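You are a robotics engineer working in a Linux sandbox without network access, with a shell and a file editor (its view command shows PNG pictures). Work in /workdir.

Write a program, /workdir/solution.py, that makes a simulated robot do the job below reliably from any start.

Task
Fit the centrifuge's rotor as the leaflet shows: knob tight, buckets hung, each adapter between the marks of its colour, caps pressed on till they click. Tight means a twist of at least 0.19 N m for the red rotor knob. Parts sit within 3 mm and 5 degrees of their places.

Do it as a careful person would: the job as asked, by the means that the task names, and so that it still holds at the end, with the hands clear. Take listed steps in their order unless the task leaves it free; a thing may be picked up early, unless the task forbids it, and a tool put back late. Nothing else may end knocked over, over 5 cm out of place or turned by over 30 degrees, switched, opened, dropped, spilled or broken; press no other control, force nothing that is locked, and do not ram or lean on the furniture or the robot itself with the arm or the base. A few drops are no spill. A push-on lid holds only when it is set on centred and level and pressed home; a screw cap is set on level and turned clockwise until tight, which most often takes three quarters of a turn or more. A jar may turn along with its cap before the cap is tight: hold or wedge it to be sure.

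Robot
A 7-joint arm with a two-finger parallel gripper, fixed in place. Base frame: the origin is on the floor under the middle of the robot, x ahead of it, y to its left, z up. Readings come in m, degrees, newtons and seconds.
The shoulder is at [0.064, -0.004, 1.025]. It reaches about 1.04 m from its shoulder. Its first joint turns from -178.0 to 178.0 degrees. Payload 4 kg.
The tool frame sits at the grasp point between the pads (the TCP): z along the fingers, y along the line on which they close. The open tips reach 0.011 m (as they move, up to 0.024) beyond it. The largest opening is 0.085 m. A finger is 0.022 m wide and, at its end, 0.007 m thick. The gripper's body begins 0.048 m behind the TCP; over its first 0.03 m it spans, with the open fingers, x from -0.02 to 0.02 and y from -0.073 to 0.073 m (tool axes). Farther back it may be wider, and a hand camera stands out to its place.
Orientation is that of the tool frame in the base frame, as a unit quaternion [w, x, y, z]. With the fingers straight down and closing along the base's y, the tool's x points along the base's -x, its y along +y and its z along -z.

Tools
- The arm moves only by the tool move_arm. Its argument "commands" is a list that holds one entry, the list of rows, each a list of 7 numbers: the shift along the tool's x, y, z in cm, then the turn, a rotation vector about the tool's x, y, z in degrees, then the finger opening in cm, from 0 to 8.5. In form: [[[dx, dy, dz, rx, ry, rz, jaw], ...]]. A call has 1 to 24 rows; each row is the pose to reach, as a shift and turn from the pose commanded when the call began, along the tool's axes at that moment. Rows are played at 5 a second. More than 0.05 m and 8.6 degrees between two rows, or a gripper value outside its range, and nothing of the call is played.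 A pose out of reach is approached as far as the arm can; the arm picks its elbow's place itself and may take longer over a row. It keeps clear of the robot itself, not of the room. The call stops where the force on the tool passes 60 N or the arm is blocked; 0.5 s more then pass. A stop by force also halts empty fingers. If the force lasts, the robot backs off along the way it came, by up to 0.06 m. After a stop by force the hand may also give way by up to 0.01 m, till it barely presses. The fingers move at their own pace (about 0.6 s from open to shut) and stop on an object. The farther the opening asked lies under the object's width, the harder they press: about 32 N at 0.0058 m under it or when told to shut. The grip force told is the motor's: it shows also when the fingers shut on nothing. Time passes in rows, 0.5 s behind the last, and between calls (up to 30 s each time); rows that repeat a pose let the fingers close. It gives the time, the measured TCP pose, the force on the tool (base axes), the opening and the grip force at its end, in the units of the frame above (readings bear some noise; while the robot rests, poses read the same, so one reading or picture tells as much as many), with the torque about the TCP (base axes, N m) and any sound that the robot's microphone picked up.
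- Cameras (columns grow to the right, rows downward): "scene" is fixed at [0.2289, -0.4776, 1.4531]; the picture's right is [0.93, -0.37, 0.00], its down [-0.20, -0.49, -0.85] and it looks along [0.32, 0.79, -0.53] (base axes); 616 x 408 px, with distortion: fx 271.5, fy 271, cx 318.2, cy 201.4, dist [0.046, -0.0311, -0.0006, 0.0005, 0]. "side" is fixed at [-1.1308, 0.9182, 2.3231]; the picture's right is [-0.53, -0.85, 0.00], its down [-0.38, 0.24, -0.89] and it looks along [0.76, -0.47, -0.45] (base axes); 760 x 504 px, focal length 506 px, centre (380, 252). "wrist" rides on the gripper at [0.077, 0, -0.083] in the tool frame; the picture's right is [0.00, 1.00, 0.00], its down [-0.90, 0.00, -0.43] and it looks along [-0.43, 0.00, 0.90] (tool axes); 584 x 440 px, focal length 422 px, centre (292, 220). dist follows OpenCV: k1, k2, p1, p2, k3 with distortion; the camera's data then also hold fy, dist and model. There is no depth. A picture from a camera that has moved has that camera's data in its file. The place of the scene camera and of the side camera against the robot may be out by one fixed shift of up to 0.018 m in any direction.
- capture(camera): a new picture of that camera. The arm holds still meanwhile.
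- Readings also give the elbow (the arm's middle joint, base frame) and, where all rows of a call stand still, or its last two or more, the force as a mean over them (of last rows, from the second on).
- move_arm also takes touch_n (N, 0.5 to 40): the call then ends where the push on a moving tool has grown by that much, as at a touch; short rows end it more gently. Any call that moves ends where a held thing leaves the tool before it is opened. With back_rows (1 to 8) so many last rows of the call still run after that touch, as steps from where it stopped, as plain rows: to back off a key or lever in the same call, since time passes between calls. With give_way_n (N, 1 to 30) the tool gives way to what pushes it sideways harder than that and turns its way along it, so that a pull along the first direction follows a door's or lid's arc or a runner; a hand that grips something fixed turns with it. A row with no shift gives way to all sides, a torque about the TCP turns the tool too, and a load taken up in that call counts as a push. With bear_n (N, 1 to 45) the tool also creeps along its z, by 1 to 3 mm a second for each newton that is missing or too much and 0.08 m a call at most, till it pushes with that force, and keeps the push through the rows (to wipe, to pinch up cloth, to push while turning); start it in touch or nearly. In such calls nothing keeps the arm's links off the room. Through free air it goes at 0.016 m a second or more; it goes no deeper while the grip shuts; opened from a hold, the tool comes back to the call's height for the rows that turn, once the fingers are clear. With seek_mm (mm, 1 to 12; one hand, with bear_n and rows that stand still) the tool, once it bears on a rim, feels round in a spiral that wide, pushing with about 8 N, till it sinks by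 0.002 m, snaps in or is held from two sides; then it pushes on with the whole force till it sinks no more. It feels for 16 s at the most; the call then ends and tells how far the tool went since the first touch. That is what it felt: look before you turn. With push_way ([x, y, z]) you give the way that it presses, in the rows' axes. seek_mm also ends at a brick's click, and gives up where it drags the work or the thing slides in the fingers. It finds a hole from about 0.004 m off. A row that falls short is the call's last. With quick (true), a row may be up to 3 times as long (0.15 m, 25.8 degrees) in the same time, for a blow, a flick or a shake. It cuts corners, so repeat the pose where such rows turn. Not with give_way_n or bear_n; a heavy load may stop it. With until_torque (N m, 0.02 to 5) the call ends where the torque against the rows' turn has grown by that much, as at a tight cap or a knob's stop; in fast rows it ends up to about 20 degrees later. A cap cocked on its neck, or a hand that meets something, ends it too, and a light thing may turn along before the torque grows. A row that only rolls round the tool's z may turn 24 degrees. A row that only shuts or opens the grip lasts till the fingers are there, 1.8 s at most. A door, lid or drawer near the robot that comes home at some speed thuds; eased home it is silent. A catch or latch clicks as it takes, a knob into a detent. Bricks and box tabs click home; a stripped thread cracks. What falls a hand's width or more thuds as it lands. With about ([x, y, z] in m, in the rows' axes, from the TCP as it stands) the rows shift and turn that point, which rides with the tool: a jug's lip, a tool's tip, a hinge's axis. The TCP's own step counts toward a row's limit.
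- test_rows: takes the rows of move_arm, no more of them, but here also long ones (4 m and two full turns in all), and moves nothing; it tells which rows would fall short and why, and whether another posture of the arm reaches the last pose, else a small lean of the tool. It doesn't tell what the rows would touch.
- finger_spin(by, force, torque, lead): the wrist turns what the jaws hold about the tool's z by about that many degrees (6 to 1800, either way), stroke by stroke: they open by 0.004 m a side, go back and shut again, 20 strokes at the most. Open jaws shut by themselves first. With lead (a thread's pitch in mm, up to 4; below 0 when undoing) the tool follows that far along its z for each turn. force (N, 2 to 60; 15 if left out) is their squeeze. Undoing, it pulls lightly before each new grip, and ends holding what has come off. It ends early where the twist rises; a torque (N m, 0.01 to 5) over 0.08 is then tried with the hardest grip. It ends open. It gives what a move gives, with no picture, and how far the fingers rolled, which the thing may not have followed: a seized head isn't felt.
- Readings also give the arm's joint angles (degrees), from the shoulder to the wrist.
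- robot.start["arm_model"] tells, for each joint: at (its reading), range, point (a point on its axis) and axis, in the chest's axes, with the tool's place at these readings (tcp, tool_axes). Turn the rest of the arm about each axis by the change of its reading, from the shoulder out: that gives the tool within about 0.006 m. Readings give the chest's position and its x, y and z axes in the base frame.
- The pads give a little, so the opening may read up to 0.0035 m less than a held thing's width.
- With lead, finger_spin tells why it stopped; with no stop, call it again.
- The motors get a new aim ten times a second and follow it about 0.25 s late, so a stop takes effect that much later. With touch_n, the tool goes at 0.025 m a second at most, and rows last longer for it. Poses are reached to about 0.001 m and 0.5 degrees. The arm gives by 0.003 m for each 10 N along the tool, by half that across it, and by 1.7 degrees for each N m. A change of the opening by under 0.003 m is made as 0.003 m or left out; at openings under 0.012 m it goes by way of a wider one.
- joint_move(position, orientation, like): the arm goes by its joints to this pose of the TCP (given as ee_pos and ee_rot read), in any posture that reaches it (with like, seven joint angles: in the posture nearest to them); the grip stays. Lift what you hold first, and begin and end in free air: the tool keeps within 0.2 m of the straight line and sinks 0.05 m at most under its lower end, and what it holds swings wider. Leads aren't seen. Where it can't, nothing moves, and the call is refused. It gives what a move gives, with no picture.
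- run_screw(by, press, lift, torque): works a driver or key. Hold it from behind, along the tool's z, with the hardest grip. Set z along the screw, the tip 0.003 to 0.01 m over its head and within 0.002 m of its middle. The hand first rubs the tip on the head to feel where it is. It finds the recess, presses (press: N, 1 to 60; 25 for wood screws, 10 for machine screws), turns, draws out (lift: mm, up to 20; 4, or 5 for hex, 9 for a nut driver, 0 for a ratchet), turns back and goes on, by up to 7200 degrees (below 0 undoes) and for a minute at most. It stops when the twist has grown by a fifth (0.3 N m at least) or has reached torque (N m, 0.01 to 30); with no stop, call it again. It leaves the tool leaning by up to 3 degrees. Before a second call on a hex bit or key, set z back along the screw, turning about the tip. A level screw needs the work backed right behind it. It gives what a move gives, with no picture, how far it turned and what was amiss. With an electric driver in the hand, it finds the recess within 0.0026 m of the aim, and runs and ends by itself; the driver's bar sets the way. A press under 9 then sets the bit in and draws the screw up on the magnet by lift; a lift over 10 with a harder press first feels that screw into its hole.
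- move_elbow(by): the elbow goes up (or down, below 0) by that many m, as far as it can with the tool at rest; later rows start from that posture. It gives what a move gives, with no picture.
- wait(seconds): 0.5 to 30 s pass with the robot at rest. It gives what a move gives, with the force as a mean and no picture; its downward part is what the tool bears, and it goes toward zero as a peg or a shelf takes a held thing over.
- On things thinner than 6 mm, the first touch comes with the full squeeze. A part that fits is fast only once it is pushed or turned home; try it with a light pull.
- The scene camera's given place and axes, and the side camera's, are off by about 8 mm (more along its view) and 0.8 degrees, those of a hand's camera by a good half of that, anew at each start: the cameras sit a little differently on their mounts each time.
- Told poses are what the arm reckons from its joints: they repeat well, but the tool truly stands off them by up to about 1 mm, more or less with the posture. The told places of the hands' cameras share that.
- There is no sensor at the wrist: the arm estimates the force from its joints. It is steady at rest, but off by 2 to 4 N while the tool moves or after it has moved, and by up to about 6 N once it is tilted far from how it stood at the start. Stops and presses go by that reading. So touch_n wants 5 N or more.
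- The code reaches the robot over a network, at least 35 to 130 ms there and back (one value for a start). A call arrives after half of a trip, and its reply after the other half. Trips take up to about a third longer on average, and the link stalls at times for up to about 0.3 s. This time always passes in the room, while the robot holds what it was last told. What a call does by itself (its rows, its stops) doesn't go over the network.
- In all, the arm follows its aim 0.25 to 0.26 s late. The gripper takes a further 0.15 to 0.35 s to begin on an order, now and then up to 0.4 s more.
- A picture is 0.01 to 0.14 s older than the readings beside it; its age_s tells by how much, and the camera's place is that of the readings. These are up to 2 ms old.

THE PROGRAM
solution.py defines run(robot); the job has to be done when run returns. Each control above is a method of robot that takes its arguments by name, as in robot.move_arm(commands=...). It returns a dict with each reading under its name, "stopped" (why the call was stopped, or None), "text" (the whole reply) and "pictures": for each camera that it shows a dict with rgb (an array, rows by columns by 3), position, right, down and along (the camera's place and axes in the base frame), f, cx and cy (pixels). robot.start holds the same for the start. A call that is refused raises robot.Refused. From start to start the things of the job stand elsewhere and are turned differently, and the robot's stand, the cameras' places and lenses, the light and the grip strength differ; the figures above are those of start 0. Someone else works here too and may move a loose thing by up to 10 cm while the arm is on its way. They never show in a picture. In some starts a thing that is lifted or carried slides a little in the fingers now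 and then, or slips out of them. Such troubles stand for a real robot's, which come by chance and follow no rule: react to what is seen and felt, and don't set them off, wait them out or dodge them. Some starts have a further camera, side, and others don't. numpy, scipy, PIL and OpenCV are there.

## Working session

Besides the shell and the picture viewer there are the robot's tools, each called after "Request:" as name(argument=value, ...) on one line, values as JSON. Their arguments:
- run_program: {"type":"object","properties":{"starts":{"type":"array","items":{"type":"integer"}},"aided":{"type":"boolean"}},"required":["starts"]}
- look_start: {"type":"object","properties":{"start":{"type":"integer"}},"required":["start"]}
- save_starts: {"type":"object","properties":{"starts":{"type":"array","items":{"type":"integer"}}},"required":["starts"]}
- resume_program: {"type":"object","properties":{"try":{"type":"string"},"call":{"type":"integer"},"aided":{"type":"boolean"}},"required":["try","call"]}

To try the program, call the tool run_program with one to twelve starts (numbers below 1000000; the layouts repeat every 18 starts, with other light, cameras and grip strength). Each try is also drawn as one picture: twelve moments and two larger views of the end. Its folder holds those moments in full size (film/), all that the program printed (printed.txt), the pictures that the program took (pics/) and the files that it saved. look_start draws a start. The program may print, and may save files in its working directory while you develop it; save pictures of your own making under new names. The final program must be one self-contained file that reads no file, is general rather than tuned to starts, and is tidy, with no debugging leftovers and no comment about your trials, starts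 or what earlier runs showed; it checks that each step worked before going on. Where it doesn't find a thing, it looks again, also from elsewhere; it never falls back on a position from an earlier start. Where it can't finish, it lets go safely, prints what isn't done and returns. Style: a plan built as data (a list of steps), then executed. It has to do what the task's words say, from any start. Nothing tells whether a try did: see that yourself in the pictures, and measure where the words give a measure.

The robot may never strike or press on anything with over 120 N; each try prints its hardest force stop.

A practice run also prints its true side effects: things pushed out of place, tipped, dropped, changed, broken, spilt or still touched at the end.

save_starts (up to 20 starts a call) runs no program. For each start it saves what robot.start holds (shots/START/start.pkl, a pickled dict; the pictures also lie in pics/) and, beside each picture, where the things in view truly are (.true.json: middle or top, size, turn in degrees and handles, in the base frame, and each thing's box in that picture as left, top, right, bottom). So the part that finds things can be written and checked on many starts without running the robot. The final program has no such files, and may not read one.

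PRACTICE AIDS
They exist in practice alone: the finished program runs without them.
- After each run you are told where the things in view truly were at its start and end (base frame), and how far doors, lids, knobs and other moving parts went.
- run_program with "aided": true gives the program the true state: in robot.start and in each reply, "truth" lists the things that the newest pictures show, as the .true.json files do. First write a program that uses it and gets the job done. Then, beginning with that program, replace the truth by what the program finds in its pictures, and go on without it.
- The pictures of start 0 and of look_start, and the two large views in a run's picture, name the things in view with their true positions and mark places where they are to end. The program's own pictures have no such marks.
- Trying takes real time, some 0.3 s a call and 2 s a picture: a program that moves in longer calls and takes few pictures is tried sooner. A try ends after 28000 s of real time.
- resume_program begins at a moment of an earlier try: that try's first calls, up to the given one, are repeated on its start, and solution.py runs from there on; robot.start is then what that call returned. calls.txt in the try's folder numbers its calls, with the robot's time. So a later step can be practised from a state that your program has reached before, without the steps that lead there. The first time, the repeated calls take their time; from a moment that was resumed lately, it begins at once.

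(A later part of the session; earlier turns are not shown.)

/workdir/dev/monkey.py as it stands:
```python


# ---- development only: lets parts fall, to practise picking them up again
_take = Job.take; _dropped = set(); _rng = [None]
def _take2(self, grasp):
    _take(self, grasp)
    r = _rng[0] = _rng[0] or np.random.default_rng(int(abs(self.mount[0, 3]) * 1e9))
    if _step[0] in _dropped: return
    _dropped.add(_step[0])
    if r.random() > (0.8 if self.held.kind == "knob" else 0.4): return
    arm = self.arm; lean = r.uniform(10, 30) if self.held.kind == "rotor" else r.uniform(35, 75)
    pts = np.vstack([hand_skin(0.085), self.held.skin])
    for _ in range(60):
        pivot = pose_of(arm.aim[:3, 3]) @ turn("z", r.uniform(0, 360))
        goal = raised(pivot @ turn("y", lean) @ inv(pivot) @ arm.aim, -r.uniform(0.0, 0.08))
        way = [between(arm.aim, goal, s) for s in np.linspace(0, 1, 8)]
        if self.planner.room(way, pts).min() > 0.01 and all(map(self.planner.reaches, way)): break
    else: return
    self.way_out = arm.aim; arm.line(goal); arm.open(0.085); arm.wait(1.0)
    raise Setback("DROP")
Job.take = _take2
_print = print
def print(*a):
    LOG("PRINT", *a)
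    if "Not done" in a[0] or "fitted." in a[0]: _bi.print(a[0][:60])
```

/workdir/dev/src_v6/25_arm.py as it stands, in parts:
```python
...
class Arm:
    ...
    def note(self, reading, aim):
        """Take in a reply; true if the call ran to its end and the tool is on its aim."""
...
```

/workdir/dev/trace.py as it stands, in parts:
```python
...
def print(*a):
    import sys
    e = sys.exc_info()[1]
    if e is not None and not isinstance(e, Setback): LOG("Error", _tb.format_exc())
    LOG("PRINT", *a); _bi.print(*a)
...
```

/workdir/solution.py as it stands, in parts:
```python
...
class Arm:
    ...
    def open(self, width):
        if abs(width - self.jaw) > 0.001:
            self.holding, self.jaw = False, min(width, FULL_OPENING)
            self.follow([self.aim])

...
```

```bash
cd /workdir && sed -n 1,270p src/80_job.py
```

```text
# ---------------------------------------------------------------- the work

# Where the camera hovers to see the bench, in the centrifuge's frame.
LOOKOUTS = ((0, 0.3), (0, -0.3), (0.12, 0.28), (0.1, -0.26), (-0.15, 0.25), (-0.15, -0.25),
            (-0.04, 0.5), (-0.06, -0.45), (-0.17, 0), (0.25, -0.33))
LEAST_TORQUE, SPIN_TORQUE, FIRM_TORQUE, THREAD_PITCH = 0.19, 0.3, 0.55, 1.25
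HARDEST_PRESS = 54
PRESS_SLANT = 0.12          # under load the arm gives outwards by this share of what it gives upwards
TOLERANCE = 0.003
MOST_SEARCHES = 6


def looking_at(target, yaw, span, slant=0):
    """The tool pose from which the camera looks down at a point, its picture's top towards `yaw`."""
    camera = pose_of(target) @ turn("z", yaw - 90) @ turn("x", 180 - slant) @ shift(z=-span)
    return camera @ inv(CAMERA_ON_TOOL)


class Job:
    def __init__(self, robot, kinds):
        self.robot, self.arm, self.kinematics = robot, Arm(robot), Kinematics(robot.start)
        self.bracket, self.mount = inv(self.arm.pose) @ told_pose(robot.start["pictures"]["wrist"]), np.eye(4)
        self.kinds = kinds
        self.scene = self.planner = None
        self.held = None            # the part in the fingers, with its pose in the tool frame
        self.way_out = None         # where the tool can go back to in a straight line
        self.clicked = set()
        self.lost_from_sight = []   # a part that is found again at one of these places is taken by feel
        self.in_doubt = False       # whether the bench has to be looked over again

    # ---- moving and looking

    def look(self):
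        picture = self.robot.capture(camera="wrist")["pictures"]["wrist"]
        return View(picture, self.arm.opening, self.bracket, self.mount)

    def riders(self):
        """Points over the hand and over what it holds, in the tool frame."""
        points = hand_skin(round(self.arm.opening, 3))
        return np.vstack([points, self.held.skin]) if self.arm.holding else points

    def travel(self, tool):
        """Go through free air to a pose, around whatever is known to be in the way."""
        joints, self.way_out = self.kinematics.posture(tool), None
        if joints is None:
            raise NoWay("a pose is out of reach")
        while not self.swing_to(tool, joints):
            if not self.climb():
                self.planner.refused.append(tool)
                raise NoWay("there is no free way to a pose")
        self.way_out = tool

    def swing_to(self, tool, joints):
        stops = self.planner.route(self.arm.joints, joints, self.riders())
        return (stops and all(self.arm.swing(self.kinematics.forward(stop)[0], stop) for stop in stops[:-1])
                and self.arm.swing(tool, joints))

    def climb(self):
        """Raise the hand a little out of a tight place; false if it is in the open or has no room to rise."""
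        way = [raised(self.arm.aim, height) for height in np.linspace(0, 0.06, 7)]
        rooms = self.planner.room(way, self.riders())
        return (way[0][2, 3] < self.scene.bench + CARRY_HEIGHT + 0.1 and rooms.min() > min(rooms[0], 2 * TIGHT) - 0.001
                and self.arm.line(way[-1]))

    def look_from(self, tools):
        """Pictures from those of the poses that the arm gets to."""
        for tool in tools:
            if self.planner.reaches(tool) and self.planner.room([tool], hand_skin(FULL_OPENING))[0] > ROOMY:
                with suppress(NoWay):
                    self.travel(tool)
                    self.arm.open(FULL_OPENING)
                    yield self.look()

    def above(self, ahead, left, span, yaw=0, slant=0):
        """The tool pose for looking at a point of the bench that is given in the centrifuge's frame."""
        centrifuge = self.scene.centrifuge
        return looking_at(carry(centrifuge, (ahead, left, 0)), heading(centrifuge[:3, 0]) + yaw, span, slant)

    def lookout(self, ahead, left):
        """The steepest pose within reach for looking over the bench around a point."""
        tools = [self.above(ahead, left, 0.5, yaw, slant) for slant in (0, -12, -25) for yaw in (0, 60, -60, 100)]
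        return next(filter(self.planner.reaches, tools), tools[0])

    def locate(self):
        """Find the centrifuge and, from several views of it, how the camera truly sits on the hand."""
        self.arm.open(FULL_OPENING)
        for bearing in (30, 0, 60, -30, -60):
            tool = looking_at(self.kinematics.shoulder + 0.5 * turn("z", bearing)[:3, 0], bearing, 1.32)
            self.arm.swing(tool, self.kinematics.posture(tool))
            first = self.look()
            centrifuge = find_centrifuge([first])
            if centrifuge is not None:
                break
        else:
            raise Setback("the centrifuge was not found")
        self.scene = Scene(centrifuge, self.kinds)
        self.planner = Planner(self.kinematics, self.scene)
        views = [first, *self.look_from([
            self.above(*LOOKOUTS[1], 0.5), self.above(-0.01, 0, 0.42, -80), self.above(0, 0.06, 0.33, -90, 25),
            self.above(-0.01, 0, 0.42), self.above(0, -0.06, 0.33, 90, 25), self.above(-0.01, 0, 0.42, 80),
            self.above(*LOOKOUTS[0], 0.5)])]
        for offset in (np.zeros(3), *circle(0.015, 0, 4)[0]):
            mount, pose = fit_mount(views, spindle_outline, centrifuge @ shift(*offset))
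            if len(views) > 5 and all(agreement([view], spindle_outline, pose) > 0.38 for view in views):
                self.mount, self.scene.centrifuge, self.scene.bench = mount, pose, pose[2, 3]
                return True
        self.scene = self.planner = self.way_out = None
        raise Setback("the views of the spindle do not agree")

    def survey(self):
        """Find the leaflet, which the arm has to keep off, and the parts."""
        scene = self.scene
        tools = [self.above(0.22, 0.35, 0.58, yaw, slant) for yaw in (20, 40, 60) for slant in (-20, -30)]
        for view in self.look_from(tools):
            scene.leaflet = find_leaflet(view, scene.centrifuge)
            if scene.leaflet is not None:
                break
        self.look_around(closely=False)
        for part in scene.loose:
            part.sure = tilt(part.pose) < 20
        places = [part.pose[:3, 3] for part in scene.loose if part.sure]
        scene.clear_spots = [(a + b) / 2 for a, b in combinations_with_replacement(places, 2)]
        self.in_doubt = len(places) < len(scene.loose)
        return bool(places)

    def look_around(self, closely=True):
        """Look over the bench, the near side first, from more and more places until every part is accounted for."""
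        scene = self.scene
        side = np.sign(within(scene.centrifuge, self.arm.aim[:3, 3])[1])
        spots = sorted(LOOKOUTS, key=lambda spot: LOOKOUTS.index(spot) - 3 * (spot[1] * side > 0))
        for view in self.look_from(self.lookout(*spot) for spot in spots):
            scene.notice(view)
            for part in [part for part in scene.loose if closely and not part.sure]:
                self.examine(part)
            if not scene.missing():
                scene.vain_searches = 0
                return
        scene.phantoms = []
        scene.vain_searches += 1

    def examine(self, part):
        """Settle from two sides whether a part is truly there, and how it lies."""
        scene, kind, bearing = self.scene, part.kind, self.kinematics.bearing(part.middle)
        along = heading(part.pose[:3, 2] + 0.01 * part.pose[:3, 0])
        spot = pose_of(np.r_[part.middle[:2], part.skin[:, 2].min()]) @ turn("z", along)
        poses = [spot @ turn("z", yaw) @ resting(kind, stance)
                 for yaw, stance in ((0, "upright"), (0, "inverted"), (0, "lying"), (180, "lying"))]
        end_on = bearing + wrapped(along - bearing, 180)
        yaws = [end_on, end_on + 180, end_on + 40, end_on - 40, bearing, bearing + 70, bearing - 70]
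        tools = [looking_at(part.middle, yaw, span, slant)
                 for span in (0.3, 0.42) for slant in (38, 20, -20, 0, -35) for yaw in yaws]
        tools = (tool for tool in tools
                 if in_sight(part.skin, (tool @ CAMERA_ON_TOOL)[:3, 3], lambda at: scene.gap(at, part)).mean() > 0.7)
        views = [scene.sight(view, part) for view in islice(self.look_from(tools), 2)]
        part.sure, real = True, not scene.lenient
        if views:
            fits = [settle(views, kind, settle(views, kind, pose)[0]) for pose in poses]
            LOG("   examine", kind, [(round(f[1], 2), round(evidence(views, outline_of(kind), f[0]))) for f in fits])
            if max(share for _, share in fits) < LEAST_AGREEMENT[kind] + 0.15:
                fits += propped_fits(views, part)
            part.pose, share = max(fits, key=lambda fit: evidence(views, outline_of(kind), fit[0]))
            LOG("   examined", round(share, 2), round(tilt(part.pose)))
            real = share > LEAST_AGREEMENT[kind] - 0.05
        if not real:
            scene.loose.remove(part)
            scene.phantoms.append(spot[:3, 3])

    def look_at_held(self):
        """Measure how the held part sits in the fingers; gives its pose in the base frame."""
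        view, kind = self.scene.sight(self.look()), self.held.kind
        pads = view.tool @ shift(z=tip_reach(self.arm.opening) - PAD_DEPTH)
        expected = inv(pads) @ view.tool @ self.held.pose
        can_turn = kind == "rotor" or (kind == "bucket" and expected[2, 2] > -0.5)
        outline, spread = outline_of(kind), leeway((4, 1, 4), (1, 4, 4 * can_turn))
        fits = []
        for lean, slide in product((0, -10, 10, -22, 22, -35, 35, -50, 50), (0, 0.006, -0.004, 0.012)):
            guess = pads @ shift(z=slide) @ turn("y", lean) @ expected
            for reaches in ((4, 3, 2, 1.5), (12, 8, 5, 3, 2, 1.5)):
                pose, share = fit_pose([view], outline, guess, spread, pads, reaches)
                moved = pose @ inv(expected)
                surprise = 0.6 * angle(moved, pads) + 1500 * distance(moved, pads)
                fits.append((evidence([view], outline, pose) - surprise, share, pose))
            _, share, pose = max(fits, key=lambda fit: fit[0])
            if share > 0.8 - 0.004 * abs(lean):
                break
        LOG("   share", round(share, 2))
        if share < LEAST_AGREEMENT[kind] - 0.1:
            raise Setback(f"the {kind} does not show properly in the fingers")
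        self.held.pose = inv(view.tool) @ pose
        return pose

    def look_at_pins(self, guess):
        """Measure how far the held bucket has turned about its own axis; where no turn shows, try the guess."""
        view = self.scene.sight(self.look())
        pose = view.tool @ self.held.pose
        turned, contrast = pin_direction([view], pose)
        LOG("   pins", vec(inv(pose) @ turned), contrast)
        shows = contrast > 0.55 and 2 < angle(turned, pose) < 28
        self.held.pose = inv(view.tool) @ (turned if shows else pose @ turn("z", guess))

    def inspect(self):
        """Measure the fitted parts from two places; gives those in view that are not where they belong."""
        fitted, amiss = self.scene.fitted, {}
        tools = [self.above(0, 0, span) @ shift(y=side) for span in (0.34, 0.38, 0.42) for side in (0.045, -0.045)]
        views = list(islice(self.look_from(tools), 2))
        if not views:
            raise NoWay("the camera cannot get over the rotor")
        for (kind, seat), part in fitted.items():
            if kind != "cap" and ("cap", seat) in fitted:
                continue
            sights, outline = [self.scene.sight(view, part) for view in views], outline_of(kind)
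            spread = leeway(8, (0, 0, 3 * (kind == "rotor")))
            guesses = [raised(part.pose, rise) for rise in (0, 0.008, -0.008)]
            pose, share = max((fit_pose(sights, outline, guess, spread) for guess in guesses),
                              key=lambda fit: fit[1] - 15 * distance(fit[0], part.pose))
            rise = pose[2, 3] - part.pose[2, 3]
            LOG("   inspect", (kind, seat), round(share, 2), vec(inv(self.scene.centrifuge) @ pose))
            if share > 0.35 and abs(rise) < TOLERANCE and distance(pose, part.pose) < 2 * TOLERANCE:
                part.pose = raised(pose, -rise)
            else:
                amiss[kind, seat] = Part(kind, pose, sure=share > LEAST_AGREEMENT[kind])
        return amiss

    # ---- taking and putting

    def come_down(self, grasp):
        """Bring the fingers down to a part, watching that it and its neighbours stay where they were."""
        arm, scene, part = self.arm, self.scene, grasp.part
        offset = grasp.tool[:3, 3] - part.middle
        shows_badly = any(norm(part.middle - place) < 0.006 for place in self.lost_from_sight)

        def watch():
            if shows_badly:
                return
            scene.notice(self.look())
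            grasp.tool = pose_of(part.middle + offset, grasp.tool[:3, :3])
            if part not in scene.loose:
                self.lost_from_sight.append(part.middle)
                raise Setback(f"the {part.kind} is no longer seen where it was")
            if self.planner.room([grasp.tool], hand_skin(grasp.opening), part)[0] < 0:
                raise Setback(f"things have moved around the {part.kind}")

        self.travel(grasp.top)
        arm.open(grasp.opening)
        watch()
        arm.line(grasp.lifted(0.04))
        watch()
        if not arm.feel(grasp.tool):
            raise Setback(f"the fingers met something on the way to the {part.kind}")
        watch()
        if distance(arm.aim, grasp.tool) > 0.002:
            arm.feel(grasp.tool)

    def take(self, grasp):
        """Grip a part and lift it."""
        arm, part = self.arm, grasp.part
        self.come_down(grasp)
        arm.shut()
        if not 2 * SHAPES[part.kind].radius - 0.005 < arm.opening < grip_width(part.kind) + 0.003:
            arm.open(grasp.opening)
            raise Setback(f"the fingers did not close on the {part.kind}")
        self.scene.loose.remove(part)
        self.held, arm.holding = Part(part.kind, inv(grasp.tool) @ part.pose), True
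        height, slide = self.planner.inward(grasp)
        for corner in (grasp.lifted(height), slide @ grasp.lifted(height), slide @ grasp.top):
            if not arm.line(corner):
                raise Setback(f"the {part.kind} does not come away freely")
        self.look_at_held()

    def put(self, goal):
```

```bash
cd /workdir && sed -n 271,540p src/80_job.py
```

```text
        """Carry the held part over a place and lower it by feel until a picture shows it down; gives it as seen."""
        arm, held = self.arm, self.held
        self.travel(raised(goal.pose, self.planner.hover(goal.pose)) @ inv(held.pose))
        entry, arm.heard = raised(goal.pose, goal.way_in + 0.005), ""
        self.look_at_held()
        for guess in (5, -10, 15, -20, 10):
            if not self.planner.best_goal(held.kind, held.pose, [goal], least=0):
                raise Setback(f"the {held.kind} has shifted in the fingers")
            arm.line(entry @ inv(held.pose), 0.08)
            if norm((self.look_at_held() - entry)[:2, 3]) > 0.001:
                arm.line(entry @ inv(held.pose))
            arm.feel(raised(goal.pose, -0.006) @ inv(held.pose), 0.009 + goal.slack)
            miss = np.zeros(3) if "snap" in arm.heard else (self.look_at_held() - goal.pose)[:3, 3]
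            if -TOLERANCE < miss[2] < goal.slack + TOLERANCE:
                return Part(held.kind, shift(*miss[:2]) @ goal.pose)
            if held.kind == "bucket":
                self.look_at_pins(guess)
            arm.line(raised(arm.aim, 0.004))
        raise Setback(f"the {held.kind} does not go down into its place")

    def square_rotor(self):
        """With a hung bucket still in the fingers, ease the rotor to the middle of the play that its key leaves."""
        arm, scene = self.arm, self.scene
        rotor, idle = scene.fitted["rotor", None], arm.force
        for _ in range(6):
            pose, share = fit_pose([scene.sight(self.look(), rotor)], outline_of("rotor"), rotor.pose,
                                   leeway(0, (0, 0, 3)), reaches=(12, 8, 5, 3, 2))
            LOG("   square", round(share, 2), vec(inv(scene.centrifuge) @ pose))
            if share < 0.2:
                return
            motion = pose @ inv(rotor.pose)
            for part in scene.fitted.values():
                part.pose = motion @ part.pose
            skew = wrapped(heading(pose[:3, 0]) - heading(scene.centrifuge[:3, 0]), 90)
            if abs(skew) < 0.6 or norm((arm.force - idle)[:2]) > 12:
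                return
            arm.line(pose @ turn("z", -np.clip(skew, -1.5, 1.5)) @ inv(pose) @ arm.aim, 0.005)

    def let_go(self):
        self.arm.open(grip_width(self.held.kind) + RELEASE)
        self.arm.line(raised(self.arm.aim, 0.045))
        self.way_out = None

    def put_aside(self):
        """Put the held part on a roomy spot of the bench, upright if the grip allows it."""
        part = Part(self.held.kind, self.arm.aim @ self.held.pose)
        for goals in self.planner.places_aside(part):
            if goal := self.planner.best_goal(part.kind, self.held.pose, goals):
                self.scene.loose.append(self.put(goal))
                return self.let_go()
        raise Setback(f"there is no room to put the {part.kind} down")

    def move_aside(self, grasp):
        self.take(grasp)
        self.put_aside()

    def lay_down(self):
        """Lower the held part onto the bench by feel alone."""
        part = Part(self.held.kind, self.arm.aim @ self.held.pose)
        spot = self.planner.bench_places(part, "upright")[0].pose[:3, 3]
        tool = pose_of(spot) @ turn("z", self.kinematics.bearing(spot)) @ turn("x", 180)
        self.travel(raised(tool, 0.16))
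        self.arm.feel(raised(tool, tip_reach(0)))
        self.let_go()

    def drag(self, touch, slide):
        """Draw a part along the bench under the shut fingers."""
        arm = self.arm
        self.come_down(touch)
        arm.feel(raised(touch.tool, -0.006))
        pressing = raised(arm.aim, -0.002)
        arm.line(pressing, 0.02)
        self.way_out, self.in_doubt = slide @ touch.top, True
        arm.line(slide @ pressing, 0.03)
        arm.line(raised(arm.aim, 0.01), 0.03)
        touch.part.pose = slide @ touch.part.pose

    def swing_lid(self, degrees):
        """Take the lid by its handle and ease it to this angle."""
        arm, scene = self.arm, self.scene

        def on_handle(lid):
            bar = pose_of(carry(scene.centrifuge @ lid_pose(lid), HANDLE_BAR), scene.centrifuge[:3, :3])
            return bar @ turn("y", np.interp(lid, (LID_LOW, LID_OPEN), (160, 120))) @ turn("z", 90) @ shift(z=-0.01)

        self.travel(on_handle(scene.lid) @ shift(z=-0.06))
        arm.open(0.025)
        if not arm.feel(on_handle(scene.lid)):
            raise Setback("the fingers did not get round the lid's handle")
        arm.shut()
        for lid in np.linspace(scene.lid, degrees, 6)[1:]:
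            if arm.opening < 0.006 or not arm.follow([on_handle(a) for a in np.linspace(scene.lid, lid + 1, 12)]):
                break
            scene.lid = lid
        arm.open(0.025)
        self.way_out = arm.aim @ shift(z=-0.06)
        arm.line(self.way_out)
        if scene.lid != degrees:
            raise Setback("the lid did not follow the hand")

    def free_up(self, parts):
        """Bring one of these parts, none of which can go straight to its place, into a handier pose."""
        scene, planner = self.scene, self.planner
        for part in parts:
            if grasp := planner.regrip(part):
                return self.move_aside(grasp)
        for part in parts:
            near = [other for other in scene.loose if other is not part and other.gap(part.skin).min() < 0.07]
            if near and planner.supposing(loose=[other for other in scene.loose if other not in near]).regrip(part):
                for other in sorted(near, key=lambda other: other.gap(part.middle)):
                    if grasp := planner.regrip(other):
                        return self.move_aside(grasp)
        for part in parts:
            if np.ptp(part.skin[:, 2]) < 0.06 and (drag := planner.drag(part)):
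                return self.drag(*drag)
        for part in parts:
            if grasp := planner.supposing(lid=LID_LOW).regrip(part):
                self.swing_lid(LID_LOW)
                return self.move_aside(grasp)
        raise Setback("the part cannot be got at" if parts else "the part was not found")

    # ---- the steps

    def places_for(self, kind):
        """The free places in the centrifuge for a part of this kind, in every turn that leaves it alike."""
        centrifuge, fitted = self.scene.centrifuge, self.scene.fitted
        if kind == "rotor":
            goals = [Goal(centrifuge @ shift(z=SHOULDER) @ turn("z", 90), STUD_TOP - SHOULDER)]
        elif kind == "knob":
            goals = [Goal(centrifuge @ shift(z=STUD_TOP - 0.004), 0.004)]
        else:
            goals = []
            for seat, colour in enumerate(SEAT_COLOURS):
                notches = fitted["rotor", None].pose @ turn("z", 90 * seat) @ shift(NOTCH_RADIUS)
                near_lid = 100 * within(centrifuge, notches[:3, 3])[0]
                if (kind, seat) in fitted:
                    continue
                if kind == "bucket":
                    foot = NOTCH_FLOOR + PIN_RADIUS - PIN_HEIGHT
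                    goals.append(Goal(raised(notches, foot), ARM_TOP - foot, 0.001, near_lid, seat))
                    continue
                mouth = pose_of(carry(fitted["bucket", seat].pose, UP * SHAPES["bucket"].height))
                if kind == "cap":
                    goals.append(Goal(raised(mouth, -0.005), 0.019, 0.0, near_lid, seat))
                elif SHAPES[kind].colour == colour:
                    goals.append(Goal(raised(mouth, -0.072), 0.072, 0.002, near_lid, seat))
        yaws = range(0, 360, 180 if kind in ("rotor", "bucket") else 20)
        return [replace(goal, pose=goal.pose @ turn("z", yaw)) for goal in goals for yaw in yaws]

    def fit(self, kind):
        """Put one part of this kind in its place; false if one first had to be made handier."""
        scene, planner, goals = self.scene, self.planner, self.places_for(kind)
        parts = [part for part in scene.loose if part.kind == kind]
        if not parts and scene.vain_searches >= MOST_SEARCHES:
            scene.wanted[kind] -= 1
            raise Impasse(f"the {kind} is nowhere to be seen on the bench")
        grasps = [planner.transfer(part, goals) for part in parts if tilt(part.pose) < 20]
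        if not any(grasps):
            self.free_up(parts)
            return False
        self.take(max(filter(None, grasps), key=lambda grasp: grasp.merit - 40 * scene.edgewards(grasp.part)))
        goal = planner.best_goal(kind, self.held.pose, goals) or planner.best_goal(kind, self.held.pose, goals, least=0)
        if goal is None:
            raise Setback(f"the {kind} has shifted in the fingers")
        self.put(goal)
        key, snapped = (kind, goal.seat), "snap" in self.arm.heard
        scene.fitted[key] = Part(kind, goal.pose)
        if kind == "bucket":
            with suppress(Setback):
                self.square_rotor()
        self.let_go()
        if stray := self.inspect().get(key):
            del scene.fitted[key]
            scene.loose += [stray] * stray.sure
            raise Setback(f"the {kind} does not sit in its place")
        scene.wanted[kind] -= 1
        if kind == "cap" and snapped:
            self.clicked.add(goal.seat)
        return True

    def tighten(self):
        """Screw the knob down, then wring it with the hardest grip and feel how hard it resists."""
        arm, knob, centrifuge = self.arm, self.scene.fitted["knob", None], self.scene.centrifuge
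        tool = raised(centrifuge, knob.pose[2, 3] - self.scene.bench) @ grip_on("knob", 180, 0)
        self.travel(raised(tool, 0.04))
        arm.open(grip_width("knob") + 0.016)
        arm.feel(tool)
        for _ in range(9):
            if arm.spin(360, SPIN_TORQUE, THREAD_PITCH):
                break
        idle, twists = arm.twist, []
        arm.shut()
        for degrees in [1] * 4 + [2] * 14:
            arm.follow([arm.aim @ turn("z", degrees)] * 3)
            twists.append(arm.twist)
            if arm.twist - idle > FIRM_TORQUE:
                break
        arm.open(grip_width("knob") + 0.016)
        torque = np.mean(sorted(twists)[-2:]) - (idle + arm.twist) / 2
        LOG("   twist", idle, twists, arm.twist, torque)
        arm.line(raised(arm.aim, 0.05))
        knob.pose = centrifuge @ shift(z=SHOULDER + SHAPES["rotor"].height)
        if self.inspect() or torque < LEAST_TORQUE + 0.08:
            raise Setback("the knob is not tight")
        print(f"The knob resists with about {torque:.2f} N m.")
        return True

    def press(self, seat):
        """Press a cap down with the shut fingers until it clicks."""
        if seat in self.clicked:
            return True
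        arm, fitted = self.arm, self.scene.fitted
        if ("cap", seat) not in fitted:
            raise Impasse("there is no cap on this bucket")
        top = carry(fitted["cap", seat].pose, UP * SHAPES["cap"].height)
        notches = fitted["rotor", None].pose @ turn("z", 90 * seat) @ shift(NOTCH_RADIUS)
        spot = raised(notches, top[2] - notches[2, 3] + tip_reach(0))
        tools = [spot @ turn("z", yaw) @ turn("x", 180) for yaw in range(0, 360, 15)]
        rooms = self.planner.room([raised(tool, 0.004) for tool in tools], hand_skin(0.0))
        tool = max(zip(tools, rooms), key=lambda choice: self.planner.merit(*choice))[0]
        arm.shut()
        self.travel(raised(tool, 0.02))
        arm.heard, idle = "", arm.force
        arm.line(tool, 0.03)
        outward = turn("z", self.kinematics.bearing(top))[:3, 0]
        for depth in np.arange(0.005, 0.045, 0.002):
            steady = arm.line(shift(*(-UP - PRESS_SLANT * outward) * depth) @ tool, 0.01)
            if "snap" in arm.heard or not steady or (arm.force - idle)[2] > HARDEST_PRESS:
                break
        LOG("   press", seat, round(depth, 3), (arm.force - idle).round(1), vec(inv(tool) @ arm.pose))
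        arm.line(tool, 0.03)
        arm.line(self.way_out)
        if "snap" not in arm.heard:
            self.inspect()
            raise Setback("the cap did not click")
        return True

    def check(self):
        """See that everything still sits in its place."""
        if amiss := self.inspect():
            raise Setback("out of place: " + ", ".join(kind for kind, _ in amiss))
        return True

    def withdraw(self):
        """Take the hand up and away from the work."""
        if self.scene:
            self.travel(self.lookout(-0.1, 0))
        return True

    def regroup(self):
        """Get the hand clear and empty, the lid open and, if in doubt, a fresh view of the bench."""
        if self.way_out is not None and distance(self.arm.aim, self.way_out) > 0.001:
            self.arm.line(self.way_out)
        if self.arm.holding:
            with suppress(Setback):
                self.put_aside()
        if self.arm.holding:
            self.lay_down()
        if self.scene and self.scene.lid != LID_OPEN:
            self.swing_lid(LID_OPEN)
        if self.scene and self.in_doubt and +self.scene.wanted:
            self.look_around()
        self.in_doubt = False
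```

```bash
cd /workdir && python - <<'E'
import ast,re
src=open('solution.py').read()
t=ast.parse(src)
names=set()
for n in ast.walk(t):
    if isinstance(n,(ast.FunctionDef,ast.ClassDef)): names.add(n.name)
for n in t.body:
    if isinstance(n,ast.Assign):
        for x in ast.walk(n.targets[0]):
            if isinstance(x,ast.Name): names.add(x.id)
for n in sorted(names):
    c=len(re.findall(r'\b'+n+r'\b',src))
    if c<2 or n=='wait': print(n,c)
E
grep -n "wait" solution.py dev/trace.py dev/monkey.py; cat dev/trace.py; cat dev/sum.sh
```

```text
run 1
wait 2
solution.py:322:    def wait(self, seconds):
solution.py:323:        self.note(self.robot.wait(seconds=seconds), self.aim)
dev/monkey.py:19:    self.way_out = arm.aim; arm.line(goal); arm.open(0.085); arm.wait(1.0)


# ---- development tracing (not part of the final program)
import pickle as _pk, builtins as _bi, time as _time, traceback as _tb
np.set_printoptions(precision=4, suppress=True, linewidth=200)
_log = open("log.txt", "w")
def LOG(*a):
    _bi.print(*a, file=_log); _log.flush()
def print(*a):
    import sys
    e = sys.exc_info()[1]
    if e is not None and not isinstance(e, Setback): LOG("Error", _tb.format_exc())
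    LOG("PRINT", *a); _bi.print(*a)
def vec(T): return np.r_[T[:3,3]*1000,np.degrees(Rotation.from_matrix(T[:3,:3]).as_rotvec())].round(1)
class _Spy:
    def __init__(s, r): s._r = r; s.start = r.start; s.Refused = r.Refused; s.n = 0; s.last = r.start
    def __getattr__(s, name):
        def call(**kw):
            s.n += 1
            try: r = getattr(s._r, name)(**kw)
            except s.Refused as e: LOG(s.n, 'REFUSED', name, e, kw if name != 'move_arm' else ''); raise
            if name == "capture":
                d = dict(r["pictures"][kw["camera"]]); d["w"] = s.last["grip_width"]; d["truth"] = r.get("truth")
                d["rgb"] = cv2.imencode(".png", np.ascontiguousarray(d["rgb"]))[1]; d.update(_state())
                _pk.dump(d, open("%04d.pkl" % s.n, "wb")); LOG(s.n, "capture", [f.name for f in _tb.extract_stack()[-5:-2]])
            else:
                s.last = r
                LOG(s.n, name, {k: v for k, v in kw.items() if k not in ("commands", "position", "orientation", "like")} or "", "t", r["t"], r["ee_pos"], "F", r["force"], "M", r["moment"][2], "w", r["grip_width"], "q", [round(x) for x in r["joint angles"]], r.get("heard") or "", (r["stopped"] or "")[:60])
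            return r
        return call
_job = [None]
def _state():
    j = _job[0]; sc = j.scene; P = lambda p: p and (p.kind, p.pose, bool(p.sure))
    return dict(mount=j.mount, bracket=j.bracket, aim=j.arm.aim, holding=j.arm.holding, jaw=j.arm.jaw, q=j.arm.joints, held=P(j.held), clicked=set(j.clicked), step=_step[0],
                scene=sc and dict(centrifuge=sc.centrifuge, wanted=dict(sc.wanted), loose=[P(p) for p in sc.loose], fitted={k: P(p) for k, p in sc.fitted.items()}, clear_spots=sc.clear_spots, lid=sc.lid, leaflet=sc.leaflet, phantoms=list(sc.phantoms)))
_init = Job.__init__
def _init2(self, robot, kinds): _init(self, robot, kinds); _job[0] = self
Job.__init__ = _init2
_step = [None]; _LOG = LOG
def LOG(*a):
    if a[0] == "STEP": _step[0] = a[1]
    _LOG(*a)
def _wrap(cls, name, after):
    f = getattr(cls, name)
    def g(self, *a, **k):
        r = f(self, *a, **k); after(self, r, *a); return r
    g.__name__ = name
    setattr(cls, name, g)
_wrap(Job, "look_at_held", lambda j, r, *a: LOG("   held", j.held.kind, "in cf", vec(inv(j.scene.centrifuge) @ r), "in hand", (j.held.middle * 1000).round(1), np.degrees(j.held.pose[:2, 2]).round(1)))
_wrap(Scene, "notice", lambda s, r, *a: LOG("   loose", " ".join("%s(%d,%d%s)" % (p.kind[:3], *(within(s.centrifuge, p.middle)[:2] * 1000), "" if tilt(p.pose) < 3 else " t%d" % tilt(p.pose)) for p in s.loose), "missing", dict(s.missing())))
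_wrap(Planner, "transfer", lambda p, g, part, *a: LOG("   grasp", part.kind, (within(p.scene.centrifuge, part.middle) * 1000).round(), g and "merit %.1f lean %.0f twist %.0f open %.3f away %s" % (g.merit, 180 - tilt(g.tool), p.twist(g.tool), g.opening, (g.top - g.tool)[:3, 3].round(2))))
_run = run
def run(robot):
    t = _time.process_time(); spy = _Spy(robot)
    try: _run(spy)
    except Exception: LOG(_tb.format_exc()); raise
    finally: _bi.print("calls", spy.n, "cpu", round(_time.process_time() - t))
#!/bin/bash
# sum.sh RUNPREFIX : setbacks with call numbers
for d in /workdir/runs/$1*; do echo "== ${d##*/}"; awk '/^[0-9]+ /{n=$1} /leaflet|PRINT|  examine|REFUSED|Error/{print n, $0}' $d/log.txt | grep -v "rotor is fitted\|resists" | sed 's/np.float64//g' | cut -c1-${2:-150}; done
```

```bash
cd /workdir && python - <<'E'
p='src/25_arm.py'
s=open(p).read()
old='''
    def wait(self, seconds):
        self.note(self.robot.wait(seconds=seconds), self.aim)
'''
assert old in s
open(p,'w').write(s.replace(old,''))
p='dev/monkey.py'
s=open(p).read()
open(p,'w').write(s.replace('arm.wait(1.0)','arm.note(arm.robot.wait(seconds=1.0), arm.aim)'))
E
tail -8 src/25_arm.py; bash dev/build.sh
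```

```text
        if abs(width - self.jaw) > 0.001:
            self.holding, self.jaw = False, min(width, FULL_OPENING)
            self.follow([self.aim])

    def shut(self):
        self.open(0.0)


1959 solution.py
```

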